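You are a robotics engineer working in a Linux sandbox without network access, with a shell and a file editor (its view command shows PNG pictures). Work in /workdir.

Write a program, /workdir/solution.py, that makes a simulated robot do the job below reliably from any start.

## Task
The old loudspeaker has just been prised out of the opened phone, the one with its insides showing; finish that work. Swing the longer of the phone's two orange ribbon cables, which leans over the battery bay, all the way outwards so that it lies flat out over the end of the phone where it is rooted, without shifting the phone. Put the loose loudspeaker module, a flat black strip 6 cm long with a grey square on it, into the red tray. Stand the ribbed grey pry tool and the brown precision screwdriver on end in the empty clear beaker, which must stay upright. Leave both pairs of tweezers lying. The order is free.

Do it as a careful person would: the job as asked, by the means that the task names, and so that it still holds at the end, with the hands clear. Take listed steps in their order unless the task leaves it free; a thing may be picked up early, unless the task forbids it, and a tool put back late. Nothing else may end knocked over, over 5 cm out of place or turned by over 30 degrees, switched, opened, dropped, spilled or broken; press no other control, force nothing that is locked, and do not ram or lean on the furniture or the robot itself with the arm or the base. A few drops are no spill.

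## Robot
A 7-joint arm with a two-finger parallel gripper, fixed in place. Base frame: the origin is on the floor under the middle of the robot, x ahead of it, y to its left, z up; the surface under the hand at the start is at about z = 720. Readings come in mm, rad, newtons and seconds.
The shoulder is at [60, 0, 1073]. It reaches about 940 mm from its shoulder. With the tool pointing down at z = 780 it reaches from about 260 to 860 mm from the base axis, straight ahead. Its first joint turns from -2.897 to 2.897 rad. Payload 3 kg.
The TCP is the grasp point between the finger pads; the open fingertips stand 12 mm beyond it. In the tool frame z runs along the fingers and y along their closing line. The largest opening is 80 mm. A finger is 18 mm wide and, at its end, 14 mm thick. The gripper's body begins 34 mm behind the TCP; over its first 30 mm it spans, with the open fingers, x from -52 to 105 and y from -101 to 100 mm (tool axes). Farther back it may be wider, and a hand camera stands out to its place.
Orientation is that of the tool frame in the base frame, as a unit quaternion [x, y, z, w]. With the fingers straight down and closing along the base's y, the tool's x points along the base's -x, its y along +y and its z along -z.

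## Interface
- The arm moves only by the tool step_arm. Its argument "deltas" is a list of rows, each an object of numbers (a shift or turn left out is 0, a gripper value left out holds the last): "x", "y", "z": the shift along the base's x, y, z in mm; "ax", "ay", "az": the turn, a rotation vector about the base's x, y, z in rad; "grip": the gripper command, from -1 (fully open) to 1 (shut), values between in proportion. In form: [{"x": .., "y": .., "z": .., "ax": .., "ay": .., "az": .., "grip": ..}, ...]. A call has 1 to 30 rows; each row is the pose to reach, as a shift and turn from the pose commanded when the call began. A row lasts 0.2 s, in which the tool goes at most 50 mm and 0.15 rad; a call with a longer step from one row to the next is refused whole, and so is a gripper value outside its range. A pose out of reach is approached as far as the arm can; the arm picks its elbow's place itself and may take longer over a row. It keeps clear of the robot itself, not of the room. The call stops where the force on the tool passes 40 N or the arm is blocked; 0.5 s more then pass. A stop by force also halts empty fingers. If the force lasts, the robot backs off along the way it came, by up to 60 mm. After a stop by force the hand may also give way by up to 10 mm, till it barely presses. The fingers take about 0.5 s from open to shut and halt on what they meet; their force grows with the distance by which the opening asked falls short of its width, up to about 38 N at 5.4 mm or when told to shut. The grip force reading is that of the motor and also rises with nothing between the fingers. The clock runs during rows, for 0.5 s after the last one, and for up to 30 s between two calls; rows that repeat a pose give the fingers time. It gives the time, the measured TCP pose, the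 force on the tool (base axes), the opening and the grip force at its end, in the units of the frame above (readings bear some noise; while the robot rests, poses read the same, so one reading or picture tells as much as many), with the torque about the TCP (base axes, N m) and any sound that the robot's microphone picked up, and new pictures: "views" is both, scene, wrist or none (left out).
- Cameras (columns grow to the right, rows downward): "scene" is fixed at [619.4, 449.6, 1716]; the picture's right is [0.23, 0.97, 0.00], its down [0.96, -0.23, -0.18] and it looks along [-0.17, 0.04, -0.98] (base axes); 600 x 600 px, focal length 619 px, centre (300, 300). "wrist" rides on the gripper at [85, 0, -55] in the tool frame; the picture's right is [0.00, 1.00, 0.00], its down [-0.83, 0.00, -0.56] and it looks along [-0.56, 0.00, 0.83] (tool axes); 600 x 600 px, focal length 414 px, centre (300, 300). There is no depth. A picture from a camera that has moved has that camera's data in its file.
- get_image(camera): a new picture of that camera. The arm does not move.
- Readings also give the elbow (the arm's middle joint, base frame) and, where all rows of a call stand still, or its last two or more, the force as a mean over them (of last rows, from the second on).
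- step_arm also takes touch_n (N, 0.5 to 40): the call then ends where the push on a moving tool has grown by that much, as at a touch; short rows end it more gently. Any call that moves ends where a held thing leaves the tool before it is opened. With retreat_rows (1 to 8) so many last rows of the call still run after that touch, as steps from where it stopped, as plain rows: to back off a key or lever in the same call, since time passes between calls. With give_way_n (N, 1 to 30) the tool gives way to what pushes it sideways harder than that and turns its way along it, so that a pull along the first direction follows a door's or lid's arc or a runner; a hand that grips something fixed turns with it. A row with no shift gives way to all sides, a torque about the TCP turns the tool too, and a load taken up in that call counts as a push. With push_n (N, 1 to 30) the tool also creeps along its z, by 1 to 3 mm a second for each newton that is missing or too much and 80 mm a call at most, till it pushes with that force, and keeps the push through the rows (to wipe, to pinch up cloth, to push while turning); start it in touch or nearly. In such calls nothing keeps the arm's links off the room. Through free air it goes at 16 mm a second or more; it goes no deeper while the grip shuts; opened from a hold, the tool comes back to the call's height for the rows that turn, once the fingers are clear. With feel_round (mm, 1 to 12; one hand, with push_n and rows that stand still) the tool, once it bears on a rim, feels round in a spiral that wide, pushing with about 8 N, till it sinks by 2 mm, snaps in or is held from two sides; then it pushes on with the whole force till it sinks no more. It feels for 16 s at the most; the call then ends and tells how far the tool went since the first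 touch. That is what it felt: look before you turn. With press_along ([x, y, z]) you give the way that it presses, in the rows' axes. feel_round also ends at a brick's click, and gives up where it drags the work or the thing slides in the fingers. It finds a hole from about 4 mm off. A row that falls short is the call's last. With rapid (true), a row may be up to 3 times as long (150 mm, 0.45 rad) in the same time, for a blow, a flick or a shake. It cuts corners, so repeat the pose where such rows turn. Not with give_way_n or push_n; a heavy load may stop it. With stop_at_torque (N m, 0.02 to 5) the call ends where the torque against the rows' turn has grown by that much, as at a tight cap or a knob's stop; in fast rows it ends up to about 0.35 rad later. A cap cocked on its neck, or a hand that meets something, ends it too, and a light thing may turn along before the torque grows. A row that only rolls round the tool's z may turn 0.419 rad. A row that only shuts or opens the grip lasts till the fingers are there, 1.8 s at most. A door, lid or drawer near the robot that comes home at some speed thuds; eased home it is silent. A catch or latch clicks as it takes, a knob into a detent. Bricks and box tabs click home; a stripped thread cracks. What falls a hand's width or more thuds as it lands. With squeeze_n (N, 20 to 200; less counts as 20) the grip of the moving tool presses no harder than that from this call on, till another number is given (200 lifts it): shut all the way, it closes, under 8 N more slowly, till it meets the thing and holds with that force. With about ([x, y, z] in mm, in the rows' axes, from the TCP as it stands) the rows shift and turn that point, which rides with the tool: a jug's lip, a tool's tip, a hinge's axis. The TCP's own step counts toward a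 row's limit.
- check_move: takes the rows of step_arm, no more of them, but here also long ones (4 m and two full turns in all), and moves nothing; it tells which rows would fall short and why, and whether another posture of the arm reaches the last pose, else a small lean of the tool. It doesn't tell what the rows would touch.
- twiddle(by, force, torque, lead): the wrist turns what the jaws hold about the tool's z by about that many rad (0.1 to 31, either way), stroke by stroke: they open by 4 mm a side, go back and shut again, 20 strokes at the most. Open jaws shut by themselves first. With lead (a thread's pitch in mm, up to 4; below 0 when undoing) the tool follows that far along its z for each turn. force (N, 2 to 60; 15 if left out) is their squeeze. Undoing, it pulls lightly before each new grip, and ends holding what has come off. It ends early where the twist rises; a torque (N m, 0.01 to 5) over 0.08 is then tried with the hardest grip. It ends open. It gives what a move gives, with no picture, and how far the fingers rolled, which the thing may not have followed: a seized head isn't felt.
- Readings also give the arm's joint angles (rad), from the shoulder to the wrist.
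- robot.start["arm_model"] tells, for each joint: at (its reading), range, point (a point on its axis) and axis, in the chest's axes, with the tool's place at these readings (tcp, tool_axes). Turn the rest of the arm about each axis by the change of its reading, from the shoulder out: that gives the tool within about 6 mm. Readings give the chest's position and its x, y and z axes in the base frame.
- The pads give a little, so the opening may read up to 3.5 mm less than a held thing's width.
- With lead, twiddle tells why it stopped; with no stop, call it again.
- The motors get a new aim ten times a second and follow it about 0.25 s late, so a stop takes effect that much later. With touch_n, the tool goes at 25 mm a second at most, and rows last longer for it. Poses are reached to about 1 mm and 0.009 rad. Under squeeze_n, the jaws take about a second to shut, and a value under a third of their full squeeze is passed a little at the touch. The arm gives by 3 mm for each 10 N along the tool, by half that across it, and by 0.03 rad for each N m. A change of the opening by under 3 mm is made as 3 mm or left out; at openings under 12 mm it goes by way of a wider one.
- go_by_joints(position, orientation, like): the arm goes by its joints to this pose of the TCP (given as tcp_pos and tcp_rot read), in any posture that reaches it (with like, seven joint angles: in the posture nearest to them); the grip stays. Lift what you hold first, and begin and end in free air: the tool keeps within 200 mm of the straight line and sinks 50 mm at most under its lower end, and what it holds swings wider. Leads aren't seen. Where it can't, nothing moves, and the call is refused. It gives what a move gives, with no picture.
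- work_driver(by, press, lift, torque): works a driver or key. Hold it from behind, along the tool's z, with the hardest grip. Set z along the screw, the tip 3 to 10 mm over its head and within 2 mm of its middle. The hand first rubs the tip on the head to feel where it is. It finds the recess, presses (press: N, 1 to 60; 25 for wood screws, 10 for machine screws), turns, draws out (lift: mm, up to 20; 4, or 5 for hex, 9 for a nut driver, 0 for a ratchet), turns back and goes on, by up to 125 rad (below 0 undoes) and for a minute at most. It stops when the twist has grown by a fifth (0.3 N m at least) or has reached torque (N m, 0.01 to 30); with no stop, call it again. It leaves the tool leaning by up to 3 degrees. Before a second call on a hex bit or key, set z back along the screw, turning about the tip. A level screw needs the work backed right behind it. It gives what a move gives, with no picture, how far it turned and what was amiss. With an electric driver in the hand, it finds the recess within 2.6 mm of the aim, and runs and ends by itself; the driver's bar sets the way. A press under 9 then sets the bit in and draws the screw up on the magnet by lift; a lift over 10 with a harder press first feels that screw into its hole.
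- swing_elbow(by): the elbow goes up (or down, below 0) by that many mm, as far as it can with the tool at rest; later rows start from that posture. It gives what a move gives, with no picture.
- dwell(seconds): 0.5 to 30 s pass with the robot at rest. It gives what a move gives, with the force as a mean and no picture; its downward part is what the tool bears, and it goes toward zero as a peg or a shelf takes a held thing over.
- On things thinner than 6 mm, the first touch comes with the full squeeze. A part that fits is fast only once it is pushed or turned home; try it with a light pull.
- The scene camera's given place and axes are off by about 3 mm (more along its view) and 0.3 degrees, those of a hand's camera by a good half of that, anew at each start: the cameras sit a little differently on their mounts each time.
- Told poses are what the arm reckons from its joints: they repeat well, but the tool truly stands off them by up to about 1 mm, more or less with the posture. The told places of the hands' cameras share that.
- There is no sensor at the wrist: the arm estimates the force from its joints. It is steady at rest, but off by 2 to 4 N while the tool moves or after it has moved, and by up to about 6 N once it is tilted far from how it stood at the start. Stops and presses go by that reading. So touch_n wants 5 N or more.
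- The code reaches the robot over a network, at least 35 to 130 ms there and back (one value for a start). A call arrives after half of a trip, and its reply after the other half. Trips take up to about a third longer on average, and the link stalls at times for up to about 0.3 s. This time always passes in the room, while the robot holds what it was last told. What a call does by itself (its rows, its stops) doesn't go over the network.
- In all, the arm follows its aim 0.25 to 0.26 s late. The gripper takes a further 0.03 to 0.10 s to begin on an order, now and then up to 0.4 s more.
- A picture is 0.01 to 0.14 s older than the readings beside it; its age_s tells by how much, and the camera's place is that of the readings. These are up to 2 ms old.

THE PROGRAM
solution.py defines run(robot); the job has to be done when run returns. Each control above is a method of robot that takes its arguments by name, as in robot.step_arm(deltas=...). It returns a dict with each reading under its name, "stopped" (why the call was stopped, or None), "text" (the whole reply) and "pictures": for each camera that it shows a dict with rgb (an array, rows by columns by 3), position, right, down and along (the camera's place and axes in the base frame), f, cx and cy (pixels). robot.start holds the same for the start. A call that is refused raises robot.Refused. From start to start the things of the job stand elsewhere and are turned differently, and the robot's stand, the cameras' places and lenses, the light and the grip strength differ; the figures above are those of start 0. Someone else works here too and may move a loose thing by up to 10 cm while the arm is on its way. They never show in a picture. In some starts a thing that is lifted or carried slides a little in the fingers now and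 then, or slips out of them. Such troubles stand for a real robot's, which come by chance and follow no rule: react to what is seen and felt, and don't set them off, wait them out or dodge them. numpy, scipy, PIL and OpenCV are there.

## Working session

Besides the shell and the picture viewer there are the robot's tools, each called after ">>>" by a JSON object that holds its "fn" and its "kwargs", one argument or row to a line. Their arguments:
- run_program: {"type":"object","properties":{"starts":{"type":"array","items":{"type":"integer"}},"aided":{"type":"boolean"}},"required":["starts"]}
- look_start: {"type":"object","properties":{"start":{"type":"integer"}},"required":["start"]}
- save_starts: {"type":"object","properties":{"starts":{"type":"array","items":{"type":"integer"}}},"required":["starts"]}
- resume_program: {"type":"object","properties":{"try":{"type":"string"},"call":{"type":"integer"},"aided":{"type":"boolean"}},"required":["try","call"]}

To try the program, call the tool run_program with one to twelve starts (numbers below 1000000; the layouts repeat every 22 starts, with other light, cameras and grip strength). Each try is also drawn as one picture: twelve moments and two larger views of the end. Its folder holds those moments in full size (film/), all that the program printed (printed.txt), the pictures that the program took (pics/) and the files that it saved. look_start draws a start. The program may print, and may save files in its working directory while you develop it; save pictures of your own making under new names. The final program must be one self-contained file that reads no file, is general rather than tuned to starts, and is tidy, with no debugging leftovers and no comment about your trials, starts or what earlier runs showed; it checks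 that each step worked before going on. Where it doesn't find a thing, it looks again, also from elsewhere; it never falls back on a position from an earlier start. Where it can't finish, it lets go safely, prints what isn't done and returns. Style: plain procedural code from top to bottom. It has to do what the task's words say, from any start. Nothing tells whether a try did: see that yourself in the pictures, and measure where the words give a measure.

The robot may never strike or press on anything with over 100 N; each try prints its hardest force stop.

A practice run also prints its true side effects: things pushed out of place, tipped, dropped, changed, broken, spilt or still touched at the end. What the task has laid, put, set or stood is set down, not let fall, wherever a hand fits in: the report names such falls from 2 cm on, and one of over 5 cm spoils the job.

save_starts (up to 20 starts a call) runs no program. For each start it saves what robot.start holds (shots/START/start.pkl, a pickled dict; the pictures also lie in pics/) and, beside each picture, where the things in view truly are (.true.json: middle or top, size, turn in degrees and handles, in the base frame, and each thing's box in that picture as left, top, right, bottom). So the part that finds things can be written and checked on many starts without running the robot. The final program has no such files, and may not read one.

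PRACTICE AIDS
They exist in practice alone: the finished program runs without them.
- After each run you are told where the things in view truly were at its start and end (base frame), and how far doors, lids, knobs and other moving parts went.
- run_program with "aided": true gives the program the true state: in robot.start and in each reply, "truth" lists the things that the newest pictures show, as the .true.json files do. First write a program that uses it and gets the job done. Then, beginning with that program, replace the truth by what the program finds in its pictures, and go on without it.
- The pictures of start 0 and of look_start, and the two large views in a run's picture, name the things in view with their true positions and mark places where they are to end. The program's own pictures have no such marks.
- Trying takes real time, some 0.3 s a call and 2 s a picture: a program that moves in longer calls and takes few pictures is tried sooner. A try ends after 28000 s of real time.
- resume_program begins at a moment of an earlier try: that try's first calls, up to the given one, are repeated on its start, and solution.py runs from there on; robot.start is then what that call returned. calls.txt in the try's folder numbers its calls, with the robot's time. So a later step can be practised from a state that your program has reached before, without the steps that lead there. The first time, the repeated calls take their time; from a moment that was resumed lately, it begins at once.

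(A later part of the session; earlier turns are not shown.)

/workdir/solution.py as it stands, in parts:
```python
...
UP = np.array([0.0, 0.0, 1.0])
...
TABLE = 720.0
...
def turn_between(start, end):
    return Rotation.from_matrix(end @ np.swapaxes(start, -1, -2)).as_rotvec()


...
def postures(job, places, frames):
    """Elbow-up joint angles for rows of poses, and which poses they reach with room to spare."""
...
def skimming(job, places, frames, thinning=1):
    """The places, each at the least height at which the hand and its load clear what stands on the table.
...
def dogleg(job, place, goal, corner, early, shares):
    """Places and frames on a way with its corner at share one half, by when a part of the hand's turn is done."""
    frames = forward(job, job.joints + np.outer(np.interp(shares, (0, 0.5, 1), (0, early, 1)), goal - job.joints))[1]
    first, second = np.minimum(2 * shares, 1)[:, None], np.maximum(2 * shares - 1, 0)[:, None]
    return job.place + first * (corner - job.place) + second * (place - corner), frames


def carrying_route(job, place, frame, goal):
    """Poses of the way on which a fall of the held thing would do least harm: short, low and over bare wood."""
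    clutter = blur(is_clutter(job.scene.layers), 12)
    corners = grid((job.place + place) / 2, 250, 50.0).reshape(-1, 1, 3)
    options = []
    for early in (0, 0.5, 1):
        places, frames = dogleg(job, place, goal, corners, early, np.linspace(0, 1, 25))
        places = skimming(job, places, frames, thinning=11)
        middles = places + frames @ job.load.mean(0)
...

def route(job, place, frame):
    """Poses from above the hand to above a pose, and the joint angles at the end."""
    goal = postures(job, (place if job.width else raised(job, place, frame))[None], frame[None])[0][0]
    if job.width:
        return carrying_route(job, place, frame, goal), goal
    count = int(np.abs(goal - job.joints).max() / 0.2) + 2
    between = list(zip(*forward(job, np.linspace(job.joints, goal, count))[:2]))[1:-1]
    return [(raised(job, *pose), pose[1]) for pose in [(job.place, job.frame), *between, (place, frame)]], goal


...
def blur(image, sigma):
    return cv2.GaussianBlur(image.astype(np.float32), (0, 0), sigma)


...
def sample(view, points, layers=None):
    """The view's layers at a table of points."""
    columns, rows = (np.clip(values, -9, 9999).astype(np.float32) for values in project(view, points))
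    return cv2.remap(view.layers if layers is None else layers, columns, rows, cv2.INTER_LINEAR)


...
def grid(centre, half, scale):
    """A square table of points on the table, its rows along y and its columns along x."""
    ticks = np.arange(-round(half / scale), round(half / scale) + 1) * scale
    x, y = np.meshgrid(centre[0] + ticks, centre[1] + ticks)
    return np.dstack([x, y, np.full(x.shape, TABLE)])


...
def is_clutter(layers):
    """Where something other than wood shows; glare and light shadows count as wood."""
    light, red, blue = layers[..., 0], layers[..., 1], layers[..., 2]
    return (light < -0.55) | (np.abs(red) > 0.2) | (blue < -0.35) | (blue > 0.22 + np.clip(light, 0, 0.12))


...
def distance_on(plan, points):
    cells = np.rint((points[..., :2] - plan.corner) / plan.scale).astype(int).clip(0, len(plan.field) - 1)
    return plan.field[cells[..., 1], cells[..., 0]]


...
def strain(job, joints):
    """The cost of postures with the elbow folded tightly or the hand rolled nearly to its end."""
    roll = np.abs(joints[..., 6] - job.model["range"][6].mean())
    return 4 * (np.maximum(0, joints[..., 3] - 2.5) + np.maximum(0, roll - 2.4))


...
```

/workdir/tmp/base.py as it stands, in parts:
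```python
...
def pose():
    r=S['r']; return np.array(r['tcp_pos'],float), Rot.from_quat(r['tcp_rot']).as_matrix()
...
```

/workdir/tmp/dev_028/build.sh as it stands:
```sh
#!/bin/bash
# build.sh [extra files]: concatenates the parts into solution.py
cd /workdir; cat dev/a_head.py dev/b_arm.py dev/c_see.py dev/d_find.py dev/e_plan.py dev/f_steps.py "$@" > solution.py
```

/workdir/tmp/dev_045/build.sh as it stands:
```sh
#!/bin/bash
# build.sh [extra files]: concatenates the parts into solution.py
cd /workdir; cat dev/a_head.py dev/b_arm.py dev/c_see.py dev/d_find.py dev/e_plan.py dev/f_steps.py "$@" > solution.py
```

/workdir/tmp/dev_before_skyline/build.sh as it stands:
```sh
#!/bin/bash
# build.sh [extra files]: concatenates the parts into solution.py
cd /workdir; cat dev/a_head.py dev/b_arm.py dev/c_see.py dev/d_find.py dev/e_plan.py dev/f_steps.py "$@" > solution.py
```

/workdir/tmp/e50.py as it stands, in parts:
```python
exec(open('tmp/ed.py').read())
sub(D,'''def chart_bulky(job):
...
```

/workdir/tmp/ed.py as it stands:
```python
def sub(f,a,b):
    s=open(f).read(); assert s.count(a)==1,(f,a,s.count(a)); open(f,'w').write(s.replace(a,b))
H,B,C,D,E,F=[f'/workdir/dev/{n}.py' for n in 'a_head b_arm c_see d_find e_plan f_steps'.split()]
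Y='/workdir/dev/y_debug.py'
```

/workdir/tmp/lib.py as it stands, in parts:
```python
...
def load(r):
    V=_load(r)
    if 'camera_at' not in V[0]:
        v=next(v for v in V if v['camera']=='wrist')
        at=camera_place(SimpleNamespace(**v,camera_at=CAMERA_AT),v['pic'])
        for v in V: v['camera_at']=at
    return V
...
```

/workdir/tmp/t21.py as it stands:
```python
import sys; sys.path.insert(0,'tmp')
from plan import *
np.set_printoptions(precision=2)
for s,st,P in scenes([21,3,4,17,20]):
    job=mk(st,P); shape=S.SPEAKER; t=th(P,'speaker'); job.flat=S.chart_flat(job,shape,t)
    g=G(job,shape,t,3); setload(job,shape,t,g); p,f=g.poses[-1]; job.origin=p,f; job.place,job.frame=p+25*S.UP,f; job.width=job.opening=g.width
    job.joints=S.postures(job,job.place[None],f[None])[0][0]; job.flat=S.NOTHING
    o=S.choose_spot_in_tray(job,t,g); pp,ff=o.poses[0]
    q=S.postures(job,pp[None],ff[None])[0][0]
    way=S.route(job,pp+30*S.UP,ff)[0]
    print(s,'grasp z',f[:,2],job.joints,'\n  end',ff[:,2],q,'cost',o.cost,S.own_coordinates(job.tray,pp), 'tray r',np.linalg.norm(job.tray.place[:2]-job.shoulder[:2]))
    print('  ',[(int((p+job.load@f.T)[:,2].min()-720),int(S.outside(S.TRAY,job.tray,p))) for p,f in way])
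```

```bash
cd /workdir; python3 - <<'EOF'
exec(open('tmp/ed.py').read())
s=open(B).read()
a=s.index('def carrying_route'); b=s.index('def route(')
s=s[:a]+'''def risk(job, places, frames):
    """The harm that a fall of the held thing would do, summed over a way: least if short, low and over bare wood."""
    middles = places + frames @ job.load.mean(0)
    heights = middles[..., 2] - TABLE
    below = sample(job.scene, middles - heights[..., None] * UP, blur(is_clutter(job.scene.layers), 12))
    brink = np.clip(1 - distance_on(job.brink, middles) / (50 + 0.4 * heights), 0, 2)
    harm = 1 + (heights / 40) ** 2 + below * (12 + 0.2 * heights) + 30 * brink
    turns = np.linalg.norm(turn_between(frames[:-1], frames[1:]), axis=1) / 0.11
    rows = np.maximum(np.linalg.norm(np.diff(places, axis=1), axis=2) / 24, turns)
    return (rows * np.maximum(harm[:, 1:], harm[:, :-1])).sum(1)


def carrying_route(job, place, frame, goal):
    """Poses of the least risky way to carry the held thing to above a pose."""
    corners = grid((job.place + place) / 2, 250, 50.0).reshape(-1, 1, 3)
    options = []
    for early in (0, 0.5, 1):
        places, frames = dogleg(job, place, goal, corners, early, np.linspace(0, 1, 25))
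        turns = np.linalg.norm(turn_between(frames[:-1], frames[1:]), axis=1).reshape(2, -1).sum(1) / 0.11
        for k in risk(job, skimming(job, places, frames, thinning=11), frames).argsort()[:10]:
            way = skimming(job, places[k], frames)
            joints, reached = postures(job, way, frames)
            leaps = np.abs(np.diff(joints, axis=0)).max() > 2
            cost = risk(job, way[None], frames)[0] + 80 * (~reached).sum() + 4 * strain(job, joints).sum() + 200 * leaps
            lengths = np.linalg.norm(np.diff(way[::12, :2], axis=0), axis=1) / 24
            counts = np.ceil(np.maximum(lengths, turns) + 0.01).cumsum()
            options.append((cost, corners[k], early, np.interp(np.arange(counts[1] + 1), (0, *counts), (0, 0.5, 1))))
    places, frames = dogleg(job, place, goal, *min(options, key=lambda option: option[0])[1:])
    frames[0], frames[-1] = job.frame, frame
    places[:, 2] = ndimage.maximum_filter1d(skimming(job, places, frames)[:, 2], 3)
    places[-1, 2] = max(places[-1, 2], place[2])
    return list(zip(places, frames))


'''+s[b:]
open(B,'w').write(s)
EOF
dev/build.sh; awk 'length>120' solution.py; time (python3 tmp/routes3.py "range(0,11)" tmp/a.png > tmp/ra.txt &  python3 tmp/routes3.py "range(11,22)" tmp/b.png > tmp/rb.txt; wait); cat tmp/ra.txt tmp/rb.txt | sed -E 's#[0-9/]+>##g'; python3 tmp/t21.py | head -3
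```

```text
0 tray 10/0/0/0/0 | relay 9/0/0/0/0 | driver 29/20/10/0/0 | relay 16/4/0/0/0 | pry 30/22/12/0/0
1 tray 15/0/0/0/0 | relay 19/0/0/0/0 | driver 34/34/14/0/0 | relay 17/6/0/0/0 | pry 32/22/15/0/0
2 tray 21/0/0/0/0 | relay 8/5/0/0/0 | driver 22/17/9/0/0 | relay 15/11/5/0/0 | pry 24/23/16/0/0
3 tray 19/10/0/0/0 | relay 12/0/0/0/0 | driver 29/20/10/0/0 | relay 16/4/0/0/0 | pry 28/26/12/0/0
4 tray 17/9/0/0/0 | relay 9/0/0/0/0 | driver 29/22/10/0/0 | relay 15/4/0/0/0 | pry 27/20/12/0/0
5 relay 11/0/0/0/0 | tray 15/0/0/0/0 | relay 24/4/0/0/0 | driver 23/23/17/0/0 | relay 16/6/0/0/0 | pry 33/33/22/0/0
6 tray 10/0/0/0/0 | relay 10/0/0/0/0 | driver 29/21/13/0/0 | relay 16/5/0/0/0 | pry 28/21/12/0/0
7 tray 25/11/0/0/0 | relay 7/5/0/0/0 | driver 25/19/10/0/0 | relay 19/6/0/0/0 | pry 25/25/12/0/0
8 tray 20/0/0/0/0 | relay 8/7/0/0/0 | driver 22/17/9/0/0 | relay 19/5/0/0/0 | pry 26/26/13/0/0
9 tray 23/0/0/0/0 | relay 7/0/0/0/0 | driver 18/17/9/0/0 | relay 15/6/0/0/0 | pry 29/28/13/0/0
10 tray 21/11/3/0/0 | relay 11/7/0/0/0 | driver 20/16/9/0/0 | relay 16/5/0/0/0 | pry 32/31/15/0/0
tray [[19.6, 16.6, 8.2, 4.7, 0.0], [17.8, 3.7, 0.3, 0.0, 0.0]]
relay [[17.0, 8.0, 2.5, 0.0, 0.0], [13.7, 3.9, 0.2, 0.0, 0.0]]
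driver [[25.3, 21.5, 18.5, 0.0, 0.0], [25.5, 20.5, 10.9, 0.0, 0.0]]
pry [[30.3, 27.1, 19.0, 0.0, 0.0], [28.5, 25.2, 14.0, 0.0, 0.0]]
11 tray 15/12/0/8/0 | relay 10/0/0/0/0 | driver 31/23/11/0/0 | relay 15/4/0/0/0 | pry 27/20/12/0/0
12 tray 13/0/0/0/0 | relay 10/0/0/0/0 | driver 26/19/11/0/0 | relay 15/4/0/0/0 | pry 27/20/13/0/0
13 tray 26/6/0/3/0 | relay 7/0/0/0/0 | driver 19/16/14/0/0 | relay 14/4/0/0/0 | pry 24/20/11/0/0
14 tray 16/0/0/0/0 | relay 15/0/0/0/0 | driver 25/23/11/0/0 | relay 16/4/0/0/0 | pry 28/28/12/0/0
15 tray 11/0/0/0/0 | relay 16/7/4/0/0 | driver 23/16/9/0/0 | relay 13/4/0/0/0 | pry 25/24/13/0/0
16 tray 21/0/0/2/0 | relay 14/13/3/0/0 | driver 24/24/10/0/0 | relay 16/5/0/0/0 | pry 28/28/13/0/0
17 tray 18/0/0/3/0 | relay 11/0/0/0/0 | driver 30/21/9/0/0 | relay 17/4/0/0/0 | pry 29/20/11/0/0
18 tray 17/0/0/0/0 | relay 9/0/0/0/0 | driver 29/20/14/0/0 | relay 20/7/0/0/0 | pry 34/30/14/0/0
19 tray 18/0/0/2/0 | relay 10/0/0/0/0 | driver 29/22/10/0/0 | relay 15/4/0/0/0 | pry 26/19/13/0/0
20 tray 17/0/0/3/0 | relay 11/0/0/0/0 | driver 18/15/9/0/0 | relay 16/4/0/0/0 | pry 34/21/14/0/0
21 tray 28/15/7/4/0 | relay 9/0/0/0/0 | driver 26/17/9/0/0 | relay 17/4/0/0/0 | pry 27/20/10/0/0
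tray [[23.8, 19.3, 12.0, 7.5, 0.0], [18.2, 3.0, 0.6, 2.3, 0.0]]
relay [[15.3, 5.1, 0.9, 0.0, 0.0], [13.5, 3.1, 0.3, 0.0, 0.0]]
driver [[26.1, 20.9, 15.5, 0.0, 0.0], [25.5, 19.6, 10.6, 0.0, 0.0]]
pry [[28.7, 24.4, 17.6, 0.0, 0.0], [28.1, 22.7, 12.4, 0.0, 0.0]]
21 grasp z [ 0.34  0.   -0.94] [ 0.85  1.02 -0.03  1.37 -0.45  0.56  1.2 ] 
  end [-0.04  0.34 -0.94] [ 0.37  1.17  0.02  1.1   0.44  0.82 -1.59] cost 0.7225516081914556 [ 0.   22.8  17.35] tray r 781.3735406321359
   [(44, 120), (44, 133), (43, 145), (42, 158), (40, 170), (38, 183), (37, 196), (37, 208), (77, 221), (80, 202), (82, 183), (84, 164), (103, 145), (112, 127), (129, 108), (129, 89), (129, 70), (127, 51), (104, 32), (81, 14), (55, -4), (55, -23), (55, -42), (54, -61), (30, -80), (46, -91), (47, -72)]
real	4m10.411s
user	7m57.467s
sys	0m9.796s
```

```bash
cd /workdir; dev/build.sh dev/y_debug.py; python3 -c "import ast;ast.parse(open('solution.py').read())"; cat tmp/sum.sh
```

```text
#!/bin/bash
# sum.sh RUN : troubles and key numbers per start
cd /workdir/runs
for d in $(ls -d $1_start* | sort -V); do
  echo "== $d t=$(tail -1 $d/log.txt | awk '{print $1}') $(grep -c go_by $d/log.txt)gj low[$(grep ' lower' $d/log.txt | awk '{printf "%s ", $3}')] stand[$(grep ' standing' $d/log.txt | sed -E 's/.*standing (.).* v[0-9]+ ([0-9.]+).*/\1\2/' | tr '\n' ' ')] ceil[$(grep "  ceiling" $d/log.txt | awk '{printf "%s ", $3}')] walls[$(grep "  walls" $d/log.txt | awk '{printf "%s ", $4}')] snd[$(grep '  sound' $d/log.txt | sed -E 's/.* v[0-9]+ ([0-9.]+).*/\1/' | tr '\n' ' ')] cab[$(grep '  cable' $d/log.txt | awk '{printf "%s/%s ", $3,$5}')] $(grep -h -E 'All done|Not done' $d/printed.txt)"
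  grep -E "  ! |STOP|Error|DROP" $d/log.txt | grep -v "! check_\|! lower\|! confirm" | sed -E "s/stopped in row [0-9]+: //; s/; the commanded pose is now the measured one//" | cut -c1-130
done
```

>>> {"fn": "run_program", "kwargs": {
  "starts": [127,131,135,134,121,123,126,115],
  "aided": true
}}

```text
start 127: the program ran to its end; ended at 611 s after 224 calls; force stops 0; side effects: none; picture: runs/048_start127/film.png
truly, at the start (base frame, mm): wide orange flat cable middle [421.0, 450.0, 734.0], turned to 158.0 degrees (shut 0.0, open 180.0); old loudspeaker module middle [537.0, 500.0, 722.0], turned -90.0 degrees; red job tray middle [826.0, 291.0, 745.0], turned 97.0 degrees; ribbed pry tool middle [401.0, 685.0, 724.0], turned 171.0 degrees; clear water beaker middle [650.0, 583.0, 778.0], turned -177.0 degrees; precision screwdriver middle [438.0, 644.0, 726.0], turned -37.0 degrees; wide cable plug middle [424.0, 504.0, 764.0], turned to -11.0 degrees (shut -25.0, open 1.0); wide cable middle middle [423.0, 478.0, 747.0], turned to -7.1 degrees (shut -25.0, open 1.0); short brown flat cable middle [371.0, 456.0, 723.0], turned to -0.0 degrees (shut 0.0, open 100.0); opened phone middle [396.0, 483.0, 724.0], turned -92.0 degrees; front camera module middle [480.0, 456.0, 722.0], turned -57.0 degrees; old phone battery lead middle [480.0, 385.0, 723.0], turned to -0.1 degrees (shut -10.0, open 170.0); old phone battery middle [458.0, 334.0, 722.0], turned -136.0 degrees; small steel bracket middle [492.0, 520.0, 720.0], turned -90.0 degrees; fine tweezer leaf middle [385.0, 618.0, 724.0], turned to 8.2 degrees (shut 0.0, open 8.0); fine tweezers middle [393.0, 625.0, 724.0], turned 1.0 degrees
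truly, at the end (base frame, mm): wide orange flat cable middle [426.0, 416.0, 727.0], turned to 1.2 degrees (shut 0.0, open 180.0); old loudspeaker module middle [802.0, 313.0, 726.0], turned -114.0 degrees; red job tray middle [826.0, 291.0, 745.0], turned 97.0 degrees; ribbed pry tool middle [675.0, 583.0, 801.0], turned -146.0 degrees; clear water beaker middle [650.0, 583.0, 778.0], turned -177.0 degrees; precision screwdriver middle [659.0, 589.0, 776.0], turned 29.0 degrees; swivel cap middle [675.0, 598.0, 832.0], turned to 7.6 degrees (shut 0.0, open 360.0); blue flux box middle [561.0, 694.0, 750.0], turned -46.0 degrees; white pry card middle [519.0, 613.0, 720.0], turned -90.0 degrees; wipes box middle [602.0, 755.0, 761.0], turned -47.0 degrees; solder paste box middle [528.0, 714.0, 738.0], turned -115.0 degrees; red phone middle [785.0, 600.0, 724.0], turned -82.0 degrees; front camera module middle [480.0, 456.0, 722.0], turned -57.0 degrees; clear parts tub middle [560.0, 748.0, 750.0], turned -46.0 degrees; teal phone middle [785.0, 490.0, 724.0], turned -94.0 degrees; black port tester middle [602.0, 755.0, 736.0], turned -44.0 degrees
truly, parts that move: wide orange flat cable turns from 0 (shut) to 180 (open) degrees: 158 at the start, 1.2 to 158 on the way, 1.2 at the end; wide cable plug turns from -25 (shut) to 1 (open) degrees: -11 at the start, -25 to 1 on the way, 1 at the end; wide cable middle turns from -25 (shut) to 1 (open) degrees: -7.1 at the start, -25 to -5.7 on the way, -5.7 at the end; short brown flat cable turns from 0 (shut) to 100 (open) degrees: -0 at the start, -0 to -0 on the way, -0 at the end; old phone battery lead turns from -10 (shut) to 170 (open) degrees: -0.1 at the start, -0.1 to -0.1 on the way, -0.1 at the end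; fine tweezer leaf turns from 0 (shut) to 8 (open) degrees: 8.2 at the start, 8.2 to 8.2 on the way, 8.2 at the end; old phone battery pull tab turns from -9 (shut) to 180 (open) degrees: -9 at the start, -9 to -9 on the way, -9 at the end; swivel cap turns from 0 (shut) to 360 (open) degrees: 0 at the start, -2.1 to 12.3 on the way, 7.6 at the end
stand_tool: the screwdriver does not show where it was
check_tool: the screwdriver does not stand in the beaker
stand_tool: the pry tool has shifted
check_tool: the pry tool does not stand in the beaker
stand_tool: the beaker does not show around the tool
check_tool: the pry tool does not stand in the beaker
All done.

start 131: the program ran to its end; ended at 364 s after 142 calls; force stops 0; side effects: none; picture: runs/048_start131/film.png
truly, at the start (base frame, mm): wide orange flat cable middle [471.0, 500.0, 734.0], turned to 158.0 degrees (shut 0.0, open 180.0); old loudspeaker module middle [587.0, 550.0, 722.0], turned -90.0 degrees; red job tray middle [758.0, 351.0, 745.0], turned 96.0 degrees; ribbed pry tool middle [451.0, 735.0, 724.0], turned 171.0 degrees; clear water beaker middle [680.0, 574.0, 778.0], turned -17.0 degrees; precision screwdriver middle [489.0, 694.0, 726.0], turned -37.0 degrees
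truly, at the end (base frame, mm): wide orange flat cable middle [476.0, 466.0, 727.0], turned to -0.0 degrees (shut 0.0, open 180.0); old loudspeaker module middle [760.0, 324.0, 726.0], turned 7.0 degrees; red job tray middle [758.0, 351.0, 745.0], turned 96.0 degrees; ribbed pry tool middle [684.0, 582.0, 794.0], turned -157.0 degrees; clear water beaker middle [680.0, 574.0, 778.0], turned -17.0 degrees; precision screwdriver middle [699.0, 575.0, 778.0], turned 20.0 degrees; swivel cap middle [709.0, 579.0, 835.0], turned to -23.6 degrees (shut 0.0, open 360.0); small steel bracket middle [542.0, 570.0, 720.0], turned -90.0 degrees; front camera module middle [530.0, 506.0, 722.0], turned -57.0 degrees; white pry card middle [569.0, 663.0, 720.0], turned -90.0 degrees; blue flux box middle [611.0, 744.0, 750.0], turned -46.0 degrees; old phone battery lead middle [530.0, 435.0, 723.0], turned to -0.1 degrees (shut -10.0, open 170.0); sim eject pin middle [517.0, 706.0, 720.0], turned -90.0 degrees; teal phone middle [835.0, 540.0, 724.0], turned -94.0 degrees; opened phone middle [446.0, 533.0, 724.0], turned -92.0 degrees; solder paste box middle [579.0, 763.0, 738.0], turned -115.0 degrees
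truly, parts that move: wide orange flat cable turns from 0 (shut) to 180 (open) degrees: 158 at the start, -0 to 158 on the way, -0 at the end; old phone battery pull tab turns from -9 (shut) to 180 (open) degrees: -9 at the start, -9 to -9 on the way, -9 at the end; ports drawer slides from 0 (shut) to 105 (open) mm: 0 at the start, 0 to 0 on the way, 0 at the end; short brown flat cable turns from 0 (shut) to 100 (open) degrees: -0 at the start, -0 to -0 on the way, -0 at the end; cameras drawer slides from 0 (shut) to 105 (open) mm: 0 at the start, 0 to 0 on the way, 0 at the end; brackets drawer slides from 0 (shut) to 105 (open) mm: 0 at the start, 0 to 0 on the way, 0 at the end; wide cable middle turns from -25 (shut) to 1 (open) degrees: -7.1 at the start, -25 to -3.7 on the way, -3.7 at the end; wide cable plug turns from -25 (shut) to 1 (open) degrees: -11 at the start, -25 to 1 on the way, 1 at the end
All done.

start 135: the program ran to its end; ended at 356 s after 140 calls; force stops 0; side effects: none; picture: runs/048_start135/film.png
truly, at the start (base frame, mm): wide orange flat cable middle [421.0, 500.0, 734.0], turned to 158.0 degrees (shut 0.0, open 180.0); old loudspeaker module middle [537.0, 550.0, 722.0], turned -90.0 degrees; red job tray middle [657.0, 339.0, 745.0], turned -94.0 degrees; ribbed pry tool middle [401.0, 735.0, 724.0], turned 171.0 degrees; clear water beaker middle [624.0, 589.0, 778.0], turned 18.0 degrees; precision screwdriver middle [438.0, 694.0, 726.0], turned -37.0 degrees; ports drawer middle [599.0, 167.0, 839.0], slid to 0.0 (shut 0.0, open 105.0); old phone battery middle [458.0, 384.0, 722.0], turned -136.0 degrees; old phone battery pull tab middle [486.0, 356.0, 722.0], turned to -9.0 degrees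 (shut -9.0, open 180.0); wide cable plug middle [424.0, 554.0, 764.0], turned to -11.0 degrees (shut -25.0, open 1.0); old phone battery lead middle [480.0, 435.0, 723.0], turned to -0.1 degrees (shut -10.0, open 170.0); wide cable middle middle [423.0, 528.0, 747.0], turned to -7.1 degrees (shut -25.0, open 1.0); brackets drawer middle [599.0, 167.0, 788.0], slid to 0.0 (shut 0.0, open 105.0); short brown flat cable middle [371.0, 506.0, 723.0], turned to -0.0 degrees (shut 0.0, open 100.0); cameras drawer middle [599.0, 80.0, 839.0], slid to 0.0 (shut 0.0, open 105.0); front camera module middle [480.0, 506.0, 722.0], turned -57.0 degrees
truly, at the end (base frame, mm): wide orange flat cable middle [426.0, 466.0, 727.0], turned to 0.7 degrees (shut 0.0, open 180.0); old loudspeaker module middle [659.0, 363.0, 726.0], turned -33.0 degrees; red job tray middle [657.0, 339.0, 745.0], turned -94.0 degrees; ribbed pry tool middle [622.0, 613.0, 801.0], turned -127.0 degrees; clear water beaker middle [624.0, 589.0, 778.0], turned 18.0 degrees; precision screwdriver middle [630.0, 597.0, 776.0], turned 63.0 degrees; swivel cap middle [638.0, 614.0, 831.0], turned to -1.5 degrees (shut 0.0, open 360.0); small steel bracket middle [492.0, 570.0, 720.0], turned -90.0 degrees; white pry card middle [519.0, 663.0, 720.0], turned -90.0 degrees; blue flux box middle [561.0, 744.0, 750.0], turned -46.0 degrees; solder paste box middle [528.0, 764.0, 738.0], turned -115.0 degrees; sim eject pin middle [467.0, 706.0, 720.0], turned -90.0 degrees; old phone battery lead middle [480.0, 435.0, 723.0], turned to -0.1 degrees (shut -10.0, open 170.0); wipes box middle [602.0, 805.0, 761.0], turned -47.0 degrees; opened phone middle [396.0, 533.0, 724.0], turned -92.0 degrees; clear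 parts tub middle [560.0, 798.0, 750.0], turned -46.0 degrees
truly, parts that move: wide orange flat cable turns from 0 (shut) to 180 (open) degrees: 158 at the start, 0.7 to 158 on the way, 0.7 at the end; ports drawer slides from 0 (shut) to 105 (open) mm: 0 at the start, 0 to 0 on the way, 0 at the end; old phone battery pull tab turns from -9 (shut) to 180 (open) degrees: -9 at the start, -9 to -9 on the way, -9 at the end; wide cable plug turns from -25 (shut) to 1 (open) degrees: -11 at the start, -25 to 1 on the way, 1 at the end; old phone battery lead turns from -10 (shut) to 170 (open) degrees: -0.1 at the start, -0.1 to -0.1 on the way, -0.1 at the end; wide cable middle turns from -25 (shut) to 1 (open) degrees: -7.1 at the start, -25 to -4.8 on the way, -4.8 at the end; brackets drawer slides from 0 (shut) to 105 (open) mm: 0 at the start, 0 to 0 on the way, 0 at the end; short brown flat cable turns from 0 (shut) to 100 (open) degrees: -0 at the start, -0 to -0 on the way, -0 at the end
All done.

start 134: the program ran to its end; ended at 379 s after 140 calls; force stops 0; side effects: none; picture: runs/048_start134/film.png
truly, at the start (base frame, mm): wide orange flat cable middle [421.0, 350.0, 734.0], turned to 158.0 degrees (shut 0.0, open 180.0); old loudspeaker module middle [537.0, 400.0, 722.0], turned -90.0 degrees; red job tray middle [818.0, 195.0, 745.0], turned 175.0 degrees; ribbed pry tool middle [401.0, 585.0, 724.0], turned 171.0 degrees; clear water beaker middle [643.0, 481.0, 778.0], turned -167.0 degrees; precision screwdriver middle [439.0, 544.0, 726.0], turned -37.0 degrees; wide cable plug middle [424.0, 403.0, 764.0], turned to -11.0 degrees (shut -25.0, open 1.0); fine tweezer leaf middle [385.0, 518.0, 724.0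], turned to 8.2 degrees (shut 0.0, open 8.0); wide cable middle middle [423.0, 378.0, 747.0], turned to -7.1 degrees (shut -25.0, open 1.0); fine tweezers middle [393.0, 525.0, 724.0], turned 1.0 degrees; perforated tweezer leaf middle [391.0, 557.0, 726.0], turned to 1.7 degrees (shut 0.0, open 2.0); perforated tweezers middle [383.0, 562.0, 723.0], turned 147.0 degrees; opened phone middle [396.0, 383.0, 724.0], turned -92.0 degrees; short brown flat cable middle [371.0, 356.0, 723.0], turned to -0.0 degrees (shut 0.0, open 100.0); swivel cap middle [485.0, 508.0, 728.0], turned to 0.0 degrees (shut 0.0, open 360.0); old blue toothbrush middle [397.0, 654.0, 727.0], turned -90.0 degrees
truly, at the end (base frame, mm): wide orange flat cable middle [426.0, 316.0, 727.0], turned to 0.4 degrees (shut 0.0, open 180.0); old loudspeaker module middle [818.0, 197.0, 726.0], turned -95.0 degrees; red job tray middle [818.0, 195.0, 745.0], turned 175.0 degrees; ribbed pry tool middle [652.0, 500.0, 800.0], turned -154.0 degrees; clear water beaker middle [643.0, 481.0, 778.0], turned -167.0 degrees; precision screwdriver middle [652.0, 485.0, 776.0], turned 32.0 degrees; swivel cap middle [668.0, 495.0, 831.0], turned to 13.1 degrees (shut 0.0, open 360.0); blue flux box middle [561.0, 594.0, 750.0], turned -46.0 degrees; white pry card middle [519.0, 513.0, 720.0], turned -90.0 degrees; small steel bracket middle [492.0, 420.0, 720.0], turned -90.0 degrees; solder paste box middle [529.0, 613.0, 738.0], turned -115.0 degrees; wipes box middle [602.0, 655.0, 761.0], turned -47.0 degrees; front camera module middle [480.0, 356.0, 722.0], turned -57.0 degrees; sim eject pin middle [467.0, 556.0, 720.0], turned -90.0 degrees; clear parts tub middle [560.0, 648.0, 750.0], turned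 -46.0 degrees; red phone middle [785.0, 500.0, 724.0], turned -82.0 degrees
truly, parts that move: wide orange flat cable turns from 0 (shut) to 180 (open) degrees: 158 at the start, 0.4 to 158 on the way, 0.4 at the end; wide cable plug turns from -25 (shut) to 1 (open) degrees: -11 at the start, -25 to 1 on the way, 1 at the end; fine tweezer leaf turns from 0 (shut) to 8 (open) degrees: 8.2 at the start, 8.2 to 8.2 on the way, 8.2 at the end; wide cable middle turns from -25 (shut) to 1 (open) degrees: -7.1 at the start, -25 to -4.4 on the way, -4.4 at the end; perforated tweezer leaf turns from 0 (shut) to 2 (open) degrees: 1.7 at the start, 1.7 to 1.7 on the way, 1.7 at the end; short brown flat cable turns from 0 (shut) to 100 (open) degrees: -0 at the start, -0 to -0 on the way, -0 at the end; swivel cap turns from 0 (shut) to 360 (open) degrees: 0 at the start, -1.5 to 13.1 on the way, 13.1 at the end; old phone battery pull tab turns from -9 (shut) to 180 (open) degrees: -9 at the start, -9 to -9 on the way, -9 at the end
All done.

start 121: the program ran to its end; ended at 370 s after 146 calls; force stops 0; side effects: none; picture: runs/048_start121/film.png
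truly, at the start (base frame, mm): wide orange flat cable middle [471.0, 400.0, 734.0], turned to 158.0 degrees (shut 0.0, open 180.0); old loudspeaker module middle [587.0, 450.0, 722.0], turned -90.0 degrees; red job tray middle [685.0, 280.0, 745.0], turned -90.0 degrees; ribbed pry tool middle [451.0, 635.0, 724.0], turned 171.0 degrees; clear water beaker middle [675.0, 487.0, 778.0], turned 51.0 degrees; precision screwdriver middle [488.0, 594.0, 726.0], turned -37.0 degrees; small parts cabinet middle [645.0, -20.0, 798.0], turned 90.0 degrees; ultrasonic bath lid middle [678.0, -320.0, 839.0], turned to -0.0 degrees (shut 0.0, open 100.0); old phone battery pull tab middle [536.0, 256.0, 722.0], turned to -9.0 degrees (shut -9.0, open 180.0)
truly, at the end (base frame, mm): wide orange flat cable middle [476.0, 366.0, 728.0], turned to 1.8 degrees (shut 0.0, open 180.0); old loudspeaker module middle [684.0, 280.0, 726.0], turned -90.0 degrees; red job tray middle [685.0, 280.0, 745.0], turned -90.0 degrees; ribbed pry tool middle [696.0, 562.0, 794.0], turned 168.0 degrees; clear water beaker middle [688.0, 559.0, 778.0], turned 47.0 degrees; precision screwdriver middle [696.0, 554.0, 776.0], turned -28.0 degrees; swivel cap middle [713.0, 545.0, 831.0], turned to 3.1 degrees (shut 0.0, open 360.0); blue flux box middle [611.0, 644.0, 750.0], turned -46.0 degrees; white pry card middle [569.0, 563.0, 720.0], turned -90.0 degrees; wipes box middle [652.0, 705.0, 761.0], turned -47.0 degrees; solder paste box middle [578.0, 664.0, 738.0], turned -115.0 degrees; clear parts tub middle [610.0, 698.0, 750.0], turned -46.0 degrees; black port tester middle [652.0, 705.0, 736.0], turned -44.0 degrees; navy tin lid middle [549.0, 683.0, 736.0], turned -90.0 degrees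; amber heat tape roll middle [583.0, 708.0, 740.0], turned -90.0 degrees; sim eject pin middle [517.0, 606.0, 720.0], turned -90.0 degrees
truly, parts that move: wide orange flat cable turns from 0 (shut) to 180 (open) degrees: 158 at the start, 1.8 to 158 on the way, 1.8 at the end; ultrasonic bath lid turns from 0 (shut) to 100 (open) degrees: -0 at the start, -0 to -0 on the way, -0 at the end; old phone battery pull tab turns from -9 (shut) to 180 (open) degrees: -9 at the start, -9 to -9 on the way, -9 at the end; short brown flat cable turns from 0 (shut) to 100 (open) degrees: -0 at the start, -0 to -0 on the way, -0 at the end; wide cable middle turns from -25 (shut) to 1 (open) degrees: -7.1 at the start, -25 to -1.8 on the way, -1.8 at the end; wide cable plug turns from -25 (shut) to 1 (open) degrees: -11 at the start, -25 to -8.9 on the way, -8.9 at the end; old phone battery lead turns from -10 (shut) to 170 (open) degrees: -0.1 at the start, -0.1 to -0.1 on the way, -0.1 at the end; swivel cap turns from 0 (shut) to 360 (open) degrees: 0 at the start, -0.6 to 7.1 on the way, 3.1 at the end
All done.

start 123: the program ran to its end; ended at 406 s after 149 calls; force stops 0; side effects: none; picture: runs/048_start123/film.png
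truly, at the start (base frame, mm): wide orange flat cable middle [421.0, 350.0, 734.0], turned to 158.0 degrees (shut 0.0, open 180.0); old loudspeaker module middle [537.0, 400.0, 722.0], turned -90.0 degrees; red job tray middle [675.0, 212.0, 745.0], turned 84.0 degrees; ribbed pry tool middle [401.0, 585.0, 724.0], turned 171.0 degrees; clear water beaker middle [625.0, 388.0, 778.0], turned 170.0 degrees; precision screwdriver middle [438.0, 544.0, 726.0], turned -37.0 degrees
truly, at the end (base frame, mm): wide orange flat cable middle [425.0, 317.0, 727.0], turned to 0.7 degrees (shut 0.0, open 180.0); old loudspeaker module middle [679.0, 235.0, 726.0], turned 174.0 degrees; red job tray middle [675.0, 212.0, 745.0], turned 84.0 degrees; ribbed pry tool middle [618.0, 393.0, 793.0], turned -69.0 degrees; clear water beaker middle [625.0, 388.0, 778.0], turned 170.0 degrees; precision screwdriver middle [625.0, 393.0, 773.0], turned 34.0 degrees; swivel cap middle [647.0, 407.0, 826.0], turned to -9.3 degrees (shut 0.0, open 360.0); front camera module middle [480.0, 356.0, 722.0], turned -57.0 degrees; small steel bracket middle [492.0, 420.0, 720.0], turned -90.0 degrees; old phone battery lead middle [480.0, 285.0, 723.0], turned to -0.1 degrees (shut -10.0, open 170.0); white pry card middle [519.0, 513.0, 720.0], turned -90.0 degrees; wide cable middle middle [434.0, 286.0, 726.0], turned to -4.9 degrees (shut -25.0, open 1.0); wide cable plug middle [443.0, 257.0, 725.0], turned to 1.0 degrees (shut -25.0, open 1.0); old phone battery middle [458.0, 234.0, 722.0], turned -136.0 degrees; old phone battery pull tab middle [486.0, 206.0, 722.0], turned to -9.0 degrees (shut -9.0, open 180.0); teal phone middle [785.0, 390.0, 724.0], turned -94.0 degrees
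truly, parts that move: wide orange flat cable turns from 0 (shut) to 180 (open) degrees: 158 at the start, 0.7 to 158 on the way, 0.7 at the end; short brown flat cable turns from 0 (shut) to 100 (open) degrees: -0 at the start, -0 to -0 on the way, -0 at the end; wide cable plug turns from -25 (shut) to 1 (open) degrees: -11 at the start, -25 to 1 on the way, 1 at the end; wide cable middle turns from -25 (shut) to 1 (open) degrees: -7.1 at the start, -25 to -4.9 on the way, -4.9 at the end; fine tweezer leaf turns from 0 (shut) to 8 (open) degrees: 8.2 at the start, 8.2 to 8.2 on the way, 8.2 at the end; old phone battery pull tab turns from -9 (shut) to 180 (open) degrees: -9 at the start, -9 to -9 on the way, -9 at the end; perforated tweezer leaf turns from 0 (shut) to 2 (open) degrees: 1.7 at the start, 1.7 to 1.7 on the way, 1.7 at the end; swivel cap turns from 0 (shut) to 360 (open) degrees: 0 at the start, -10 to 7.1 on the way, -9.3 at the end
All done.

start 126: the program ran to its end; ended at 383 s after 144 calls; force stops 0; side effects: none; picture: runs/048_start126/film.png
truly, at the start (base frame, mm): wide orange flat cable middle [321.0, 500.0, 734.0], turned to 158.0 degrees (shut 0.0, open 180.0); old loudspeaker module middle [437.0, 550.0, 722.0], turned -90.0 degrees; red job tray middle [715.0, 346.0, 745.0], turned 81.0 degrees; ribbed pry tool middle [301.0, 735.0, 724.0], turned 171.0 degrees; clear water beaker middle [532.0, 593.0, 778.0], turned 155.0 degrees; precision screwdriver middle [338.0, 694.0, 726.0], turned -37.0 degrees; wide cable plug middle [324.0, 554.0, 764.0], turned to -11.0 degrees (shut -25.0, open 1.0); wide cable middle middle [323.0, 528.0, 747.0], turned to -7.1 degrees (shut -25.0, open 1.0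); short brown flat cable middle [271.0, 506.0, 723.0], turned to -0.0 degrees (shut 0.0, open 100.0); opened phone middle [296.0, 533.0, 724.0], turned -92.0 degrees
truly, at the end (base frame, mm): wide orange flat cable middle [326.0, 466.0, 727.0], turned to 0.0 degrees (shut 0.0, open 180.0); old loudspeaker module middle [709.0, 322.0, 726.0], turned -9.0 degrees; red job tray middle [715.0, 346.0, 745.0], turned 81.0 degrees; ribbed pry tool middle [549.0, 606.0, 799.0], turned 177.0 degrees; clear water beaker middle [532.0, 593.0, 778.0], turned 154.0 degrees; precision screwdriver middle [541.0, 592.0, 776.0], turned -5.0 degrees; swivel cap middle [560.0, 591.0, 831.0], turned to 10.1 degrees (shut 0.0, open 360.0); small steel bracket middle [392.0, 570.0, 720.0], turned -90.0 degrees; white pry card middle [419.0, 663.0, 720.0], turned -90.0 degrees; front camera module middle [380.0, 506.0, 722.0], turned -57.0 degrees; blue flux box middle [461.0, 744.0, 750.0], turned -46.0 degrees; solder paste box middle [428.0, 764.0, 738.0], turned -115.0 degrees; sim eject pin middle [367.0, 706.0, 720.0], turned -90.0 degrees; teal phone middle [685.0, 540.0, 724.0], turned -94.0 degrees; wipes box middle [502.0, 805.0, 761.0], turned -47.0 degrees; opened phone middle [296.0, 534.0, 724.0], turned -92.0 degrees
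truly, parts that move: wide orange flat cable turns from 0 (shut) to 180 (open) degrees: 158 at the start, 0 to 158 on the way, 0 at the end; wide cable plug turns from -25 (shut) to 1 (open) degrees: -11 at the start, -25 to 1 on the way, 1 at the end; wide cable middle turns from -25 (shut) to 1 (open) degrees: -7.1 at the start, -25 to -3.7 on the way, -3.7 at the end; short brown flat cable turns from 0 (shut) to 100 (open) degrees: -0 at the start, -0 to -0 on the way, -0 at the end; ports drawer slides from 0 (shut) to 105 (open) mm: 0 at the start, 0 to 0 on the way, 0 at the end; old phone battery pull tab turns from -9 (shut) to 180 (open) degrees: -9 at the start, -9 to -9 on the way, -9 at the end; cameras drawer slides from 0 (shut) to 105 (open) mm: 0 at the start, 0 to 0 on the way, 0 at the end; old phone battery lead turns from -10 (shut) to 170 (open) degrees: -0.1 at the start, -0.1 to -0.1 on the way, -0.1 at the end
All done.

start 115: the program ran to its end; ended at 407 s after 161 calls; force stops 0; side effects: none; picture: runs/048_start115/film.png
truly, at the start (base frame, mm): wide orange flat cable middle [371.0, 450.0, 734.0], turned to 158.0 degrees (shut 0.0, open 180.0); old loudspeaker module middle [487.0, 500.0, 722.0], turned -90.0 degrees; red job tray middle [585.0, 330.0, 745.0], turned -90.0 degrees; ribbed pry tool middle [351.0, 685.0, 724.0], turned 171.0 degrees; clear water beaker middle [516.0, 551.0, 778.0], turned -178.0 degrees; precision screwdriver middle [388.0, 644.0, 726.0], turned -37.0 degrees; ports drawer middle [549.0, 117.0, 839.0], slid to 0.0 (shut 0.0, open 105.0); cameras drawer middle [549.0, 30.0, 839.0], slid to 0.0 (shut 0.0, open 105.0); small parts cabinet middle [545.0, 30.0, 798.0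], turned 90.0 degrees; speakers drawer middle [549.0, -57.0, 839.0], slid to 0.0 (shut 0.0, open 105.0); brackets drawer middle [549.0, 117.0, 788.0], slid to 0.0 (shut 0.0, open 105.0); trays drawer middle [549.0, 30.0, 788.0], slid to 0.0 (shut 0.0, open 105.0); motors drawer middle [549.0, -57.0, 788.0], slid to 0.0 (shut 0.0, open 105.0); scrap drawer middle [549.0, 117.0, 737.0], slid to 0.0 (shut 0.0, open 105.0); screws drawer middle [549.0, 30.0, 737.0], slid to 0.0 (shut 0.0, open 105.0); picks drawer middle [549.0, -57.0, 737.0], slid to 0.0 (shut 0.0, open 105.0)
truly, at the end (base frame, mm): old loudspeaker module middle [586.0, 329.0, 726.0], turned -30.0 degrees; red job tray middle [585.0, 330.0, 745.0], turned -90.0 degrees; ribbed pry tool middle [525.0, 569.0, 799.0], turned -151.0 degrees; clear water beaker middle [516.0, 551.0, 778.0], turned -178.0 degrees; precision screwdriver middle [529.0, 557.0, 777.0], turned 29.0 degrees; swivel cap middle [542.0, 564.0, 833.0], turned to 13.1 degrees (shut 0.0, open 360.0); small steel bracket middle [442.0, 520.0, 720.0], turned -90.0 degrees; white pry card middle [469.0, 613.0, 720.0], turned -90.0 degrees; front camera module middle [430.0, 456.0, 722.0], turned -57.0 degrees; blue flux box middle [511.0, 694.0, 750.0], turned -46.0 degrees; opened phone middle [346.0, 484.0, 724.0], turned -92.0 degrees; sim eject pin middle [417.0, 656.0, 720.0], turned -90.0 degrees; old phone battery lead middle [430.0, 385.0, 723.0], turned to -0.1 degrees (shut -10.0, open 170.0); solder paste box middle [478.0, 714.0, 738.0], turned -115.0 degrees; fine tweezer leaf middle [335.0, 618.0, 724.0], turned to 8.2 degrees (shut 0.0, open 8.0); fine tweezers middle [343.0, 625.0, 724.0], turned -1.0 degrees
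truly, parts that move: wide orange flat cable turns from 0 (shut) to 180 (open) degrees: 158 at the start, 0.7 to 158 on the way, 0.7 at the end; ports drawer slides from 0 (shut) to 105 (open) mm: 0 at the start, 0 to 0 on the way, 0 at the end; cameras drawer slides from 0 (shut) to 105 (open) mm: 0 at the start, 0 to 0 on the way, 0 at the end; speakers drawer slides from 0 (shut) to 105 (open) mm: 0 at the start, 0 to 0 on the way, 0 at the end; brackets drawer slides from 0 (shut) to 105 (open) mm: 0 at the start, 0 to 0 on the way, 0 at the end; trays drawer slides from 0 (shut) to 105 (open) mm: 0 at the start, 0 to 0 on the way, 0 at the end; motors drawer slides from 0 (shut) to 105 (open) mm: 0 at the start, 0 to 0 on the way, 0 at the end; scrap drawer slides from 0 (shut) to 105 (open) mm: 0 at the start, 0 to 0 on the way, 0 at the end
All done.
```

```bash
cd /workdir; tmp/sum.sh 048; grep -h route runs/048_start1{27,31,21}/log.txt
```

```text
== 048_start115 t=405 0gj low[0.1 0.4 0.3 1.1 0.2 0.3 0.3 -0.5 -0.2 0.1 -0.1 1.5 ] stand[s0.71 p0.72 s0.65 p0.72 ] ceil[] walls[0.85 1.00 ] snd[0.75 0.75 0.42 0.56 ] cab[-1.0/0.7 -1.0/0.7 ] All done.
== 048_start121 t=368 0gj low[0.1 1.2 0.3 0.3 0.0 -0.3 0.2 0.1 0.2 1.2 ] stand[s0.79 p0.83 s0.66 p0.84 ] ceil[] walls[1.00 1.00 ] snd[0.42 0.75 0.42 0.56 ] cab[-1.0/1.8 -1.5/1.8 ] All done.
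== 048_start123 t=404 1gj low[0.5 0.6 0.3 -0.1 0.1 0.1 0.5 -0.2 0.2 1.5 ] stand[s0.75 p0.83 s0.66 p0.85 ] ceil[] walls[1.00 1.00 ] snd[0.42 0.75 0.42 0.56 ] cab[-1.5/0.7 -3.0/0.7 ] All done.
== 048_start126 t=381 0gj low[0.9 0.3 0.4 0.2 0.3 0.3 0.4 0.1 0.4 2.0 ] stand[s0.75 p0.86 s0.78 p0.76 ] ceil[] walls[1.00 0.97 ] snd[0.56 0.75 0.42 0.56 ] cab[-2.5/0.0 -2.5/0.0 ] All done.
== 048_start127 t=609 2gj low[0.2 0.3 0.6 -0.1 0.1 -0.2 0.5 -0.1 0.2 0.4 0.1 0.2 -1.7 ] stand[s0.23 s0.31 s0.19 s0.24 s0.66 p0.29 p0.15 p0.16 p0.35 p0.28 p0.14 p0.16 p0.36 p0.50 s0.68 p0.46 ] ceil[] walls[1.00 0.00 0.00 ] snd[0.42 0.75 0.42 0.24 0.32 0.24 ] cab[-1.0/1.2 -0.5/1.2 ] All done.
  211   ! doubt the screwdriver does not show where it was
  211   ! stand_tool the screwdriver does not show where it was
  398   ! doubt the pry tool has shifted
  398   ! stand_tool the pry tool has shifted
  487   ! doubt the beaker does not show around the tool
  487   ! stand_tool the beaker does not show around the tool
== 048_start131 t=362 1gj low[0.9 2.0 0.9 0.5 0.4 0.2 0.6 -0.4 0.5 3.6 ] stand[s0.63 p0.76 s0.46 p0.82 ] ceil[] walls[0.87 0.91 ] snd[0.42 0.42 0.42 0.56 ] cab[-2.5/-0.0 -2.5/-0.0 ] All done.
== 048_start134 t=377 0gj low[1.0 0.8 0.7 0.2 0.4 -0.7 0.8 -0.1 0.5 2.5 ] stand[s0.68 p0.65 s0.70 p0.67 ] ceil[] walls[1.00 1.00 ] snd[0.42 0.75 0.42 0.56 ] cab[-2.0/0.4 -3.0/0.4 ] All done.
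== 048_start135 t=354 0gj low[0.3 2.6 0.4 0.1 0.1 -1.1 0.1 0.1 0.3 4.2 ] stand[s0.74 p0.65 s0.70 p0.62 ] ceil[] walls[1.00 0.74 ] snd[0.42 0.75 0.42 0.56 ] cab[-2.0/0.7 -2.5/0.7 ] All done.
  103   route 45 45 40 38 36 30 30 30 30 51 53 55 55 55 55 55 30 33
  174   route 30 30 30 30 64 66 69 71 72 73
  280   route 96 92 85 78 70 46 35 35 35 35 35 35 35 34 34 33 102 138 137 136 136 135 135
  356   route 88 87 31 30 30 30 30 30 30 30 30 30 30 30 30
  471   route 31 32 32 33 34 35 36 37 37 38 38 37 37 37 36 36 36 48 89 135 178 177 176 175 175
  487   route 175 175 176 146 117 120 123 126 119 76 36 36 37 37 37 37 36 36 36 35 35 34 34 33 33
  568   route 32 33 34 35 35 36 36 37 37 37 37 37 37 37 37 36 36 46 95 157 178 177 176 175 175
   99   route 136 136 136 135 134 133 129 113 95 84 80 77 55 31 31 31 68 68
  164   route 44 44 30 30 30 30 30 31 31
  202   route 32 33 34 34 35 36 37 37 37 36 36 68 92 131 139 138 137 136 135 135
  277   route 88 85 32 32 31 31 30 30 31 31 31 32 32 32 31 31 31
  322   route 87 76 53 41 41 40 39 39 38 35 35 34 39 37 56 108 176 176 175 175 175
  103   route 45 55 55 55 55 55 55 30 30 33
  161   route 41 41 30 30 30 30 30 50 50 50 52 102 144 145
  212   route 90 90 87 81 70 54 39 35 35 35 35 34 34 34 34 87 138 138 137 137 136 135
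  281   route 88 88 30 31 31 31 40 62 62 61 61 61 61 61 61
  329   route 82 74 45 38 38 38 38 38 38 37 37 36 36 35 87 149 178 177 176 175 175
```

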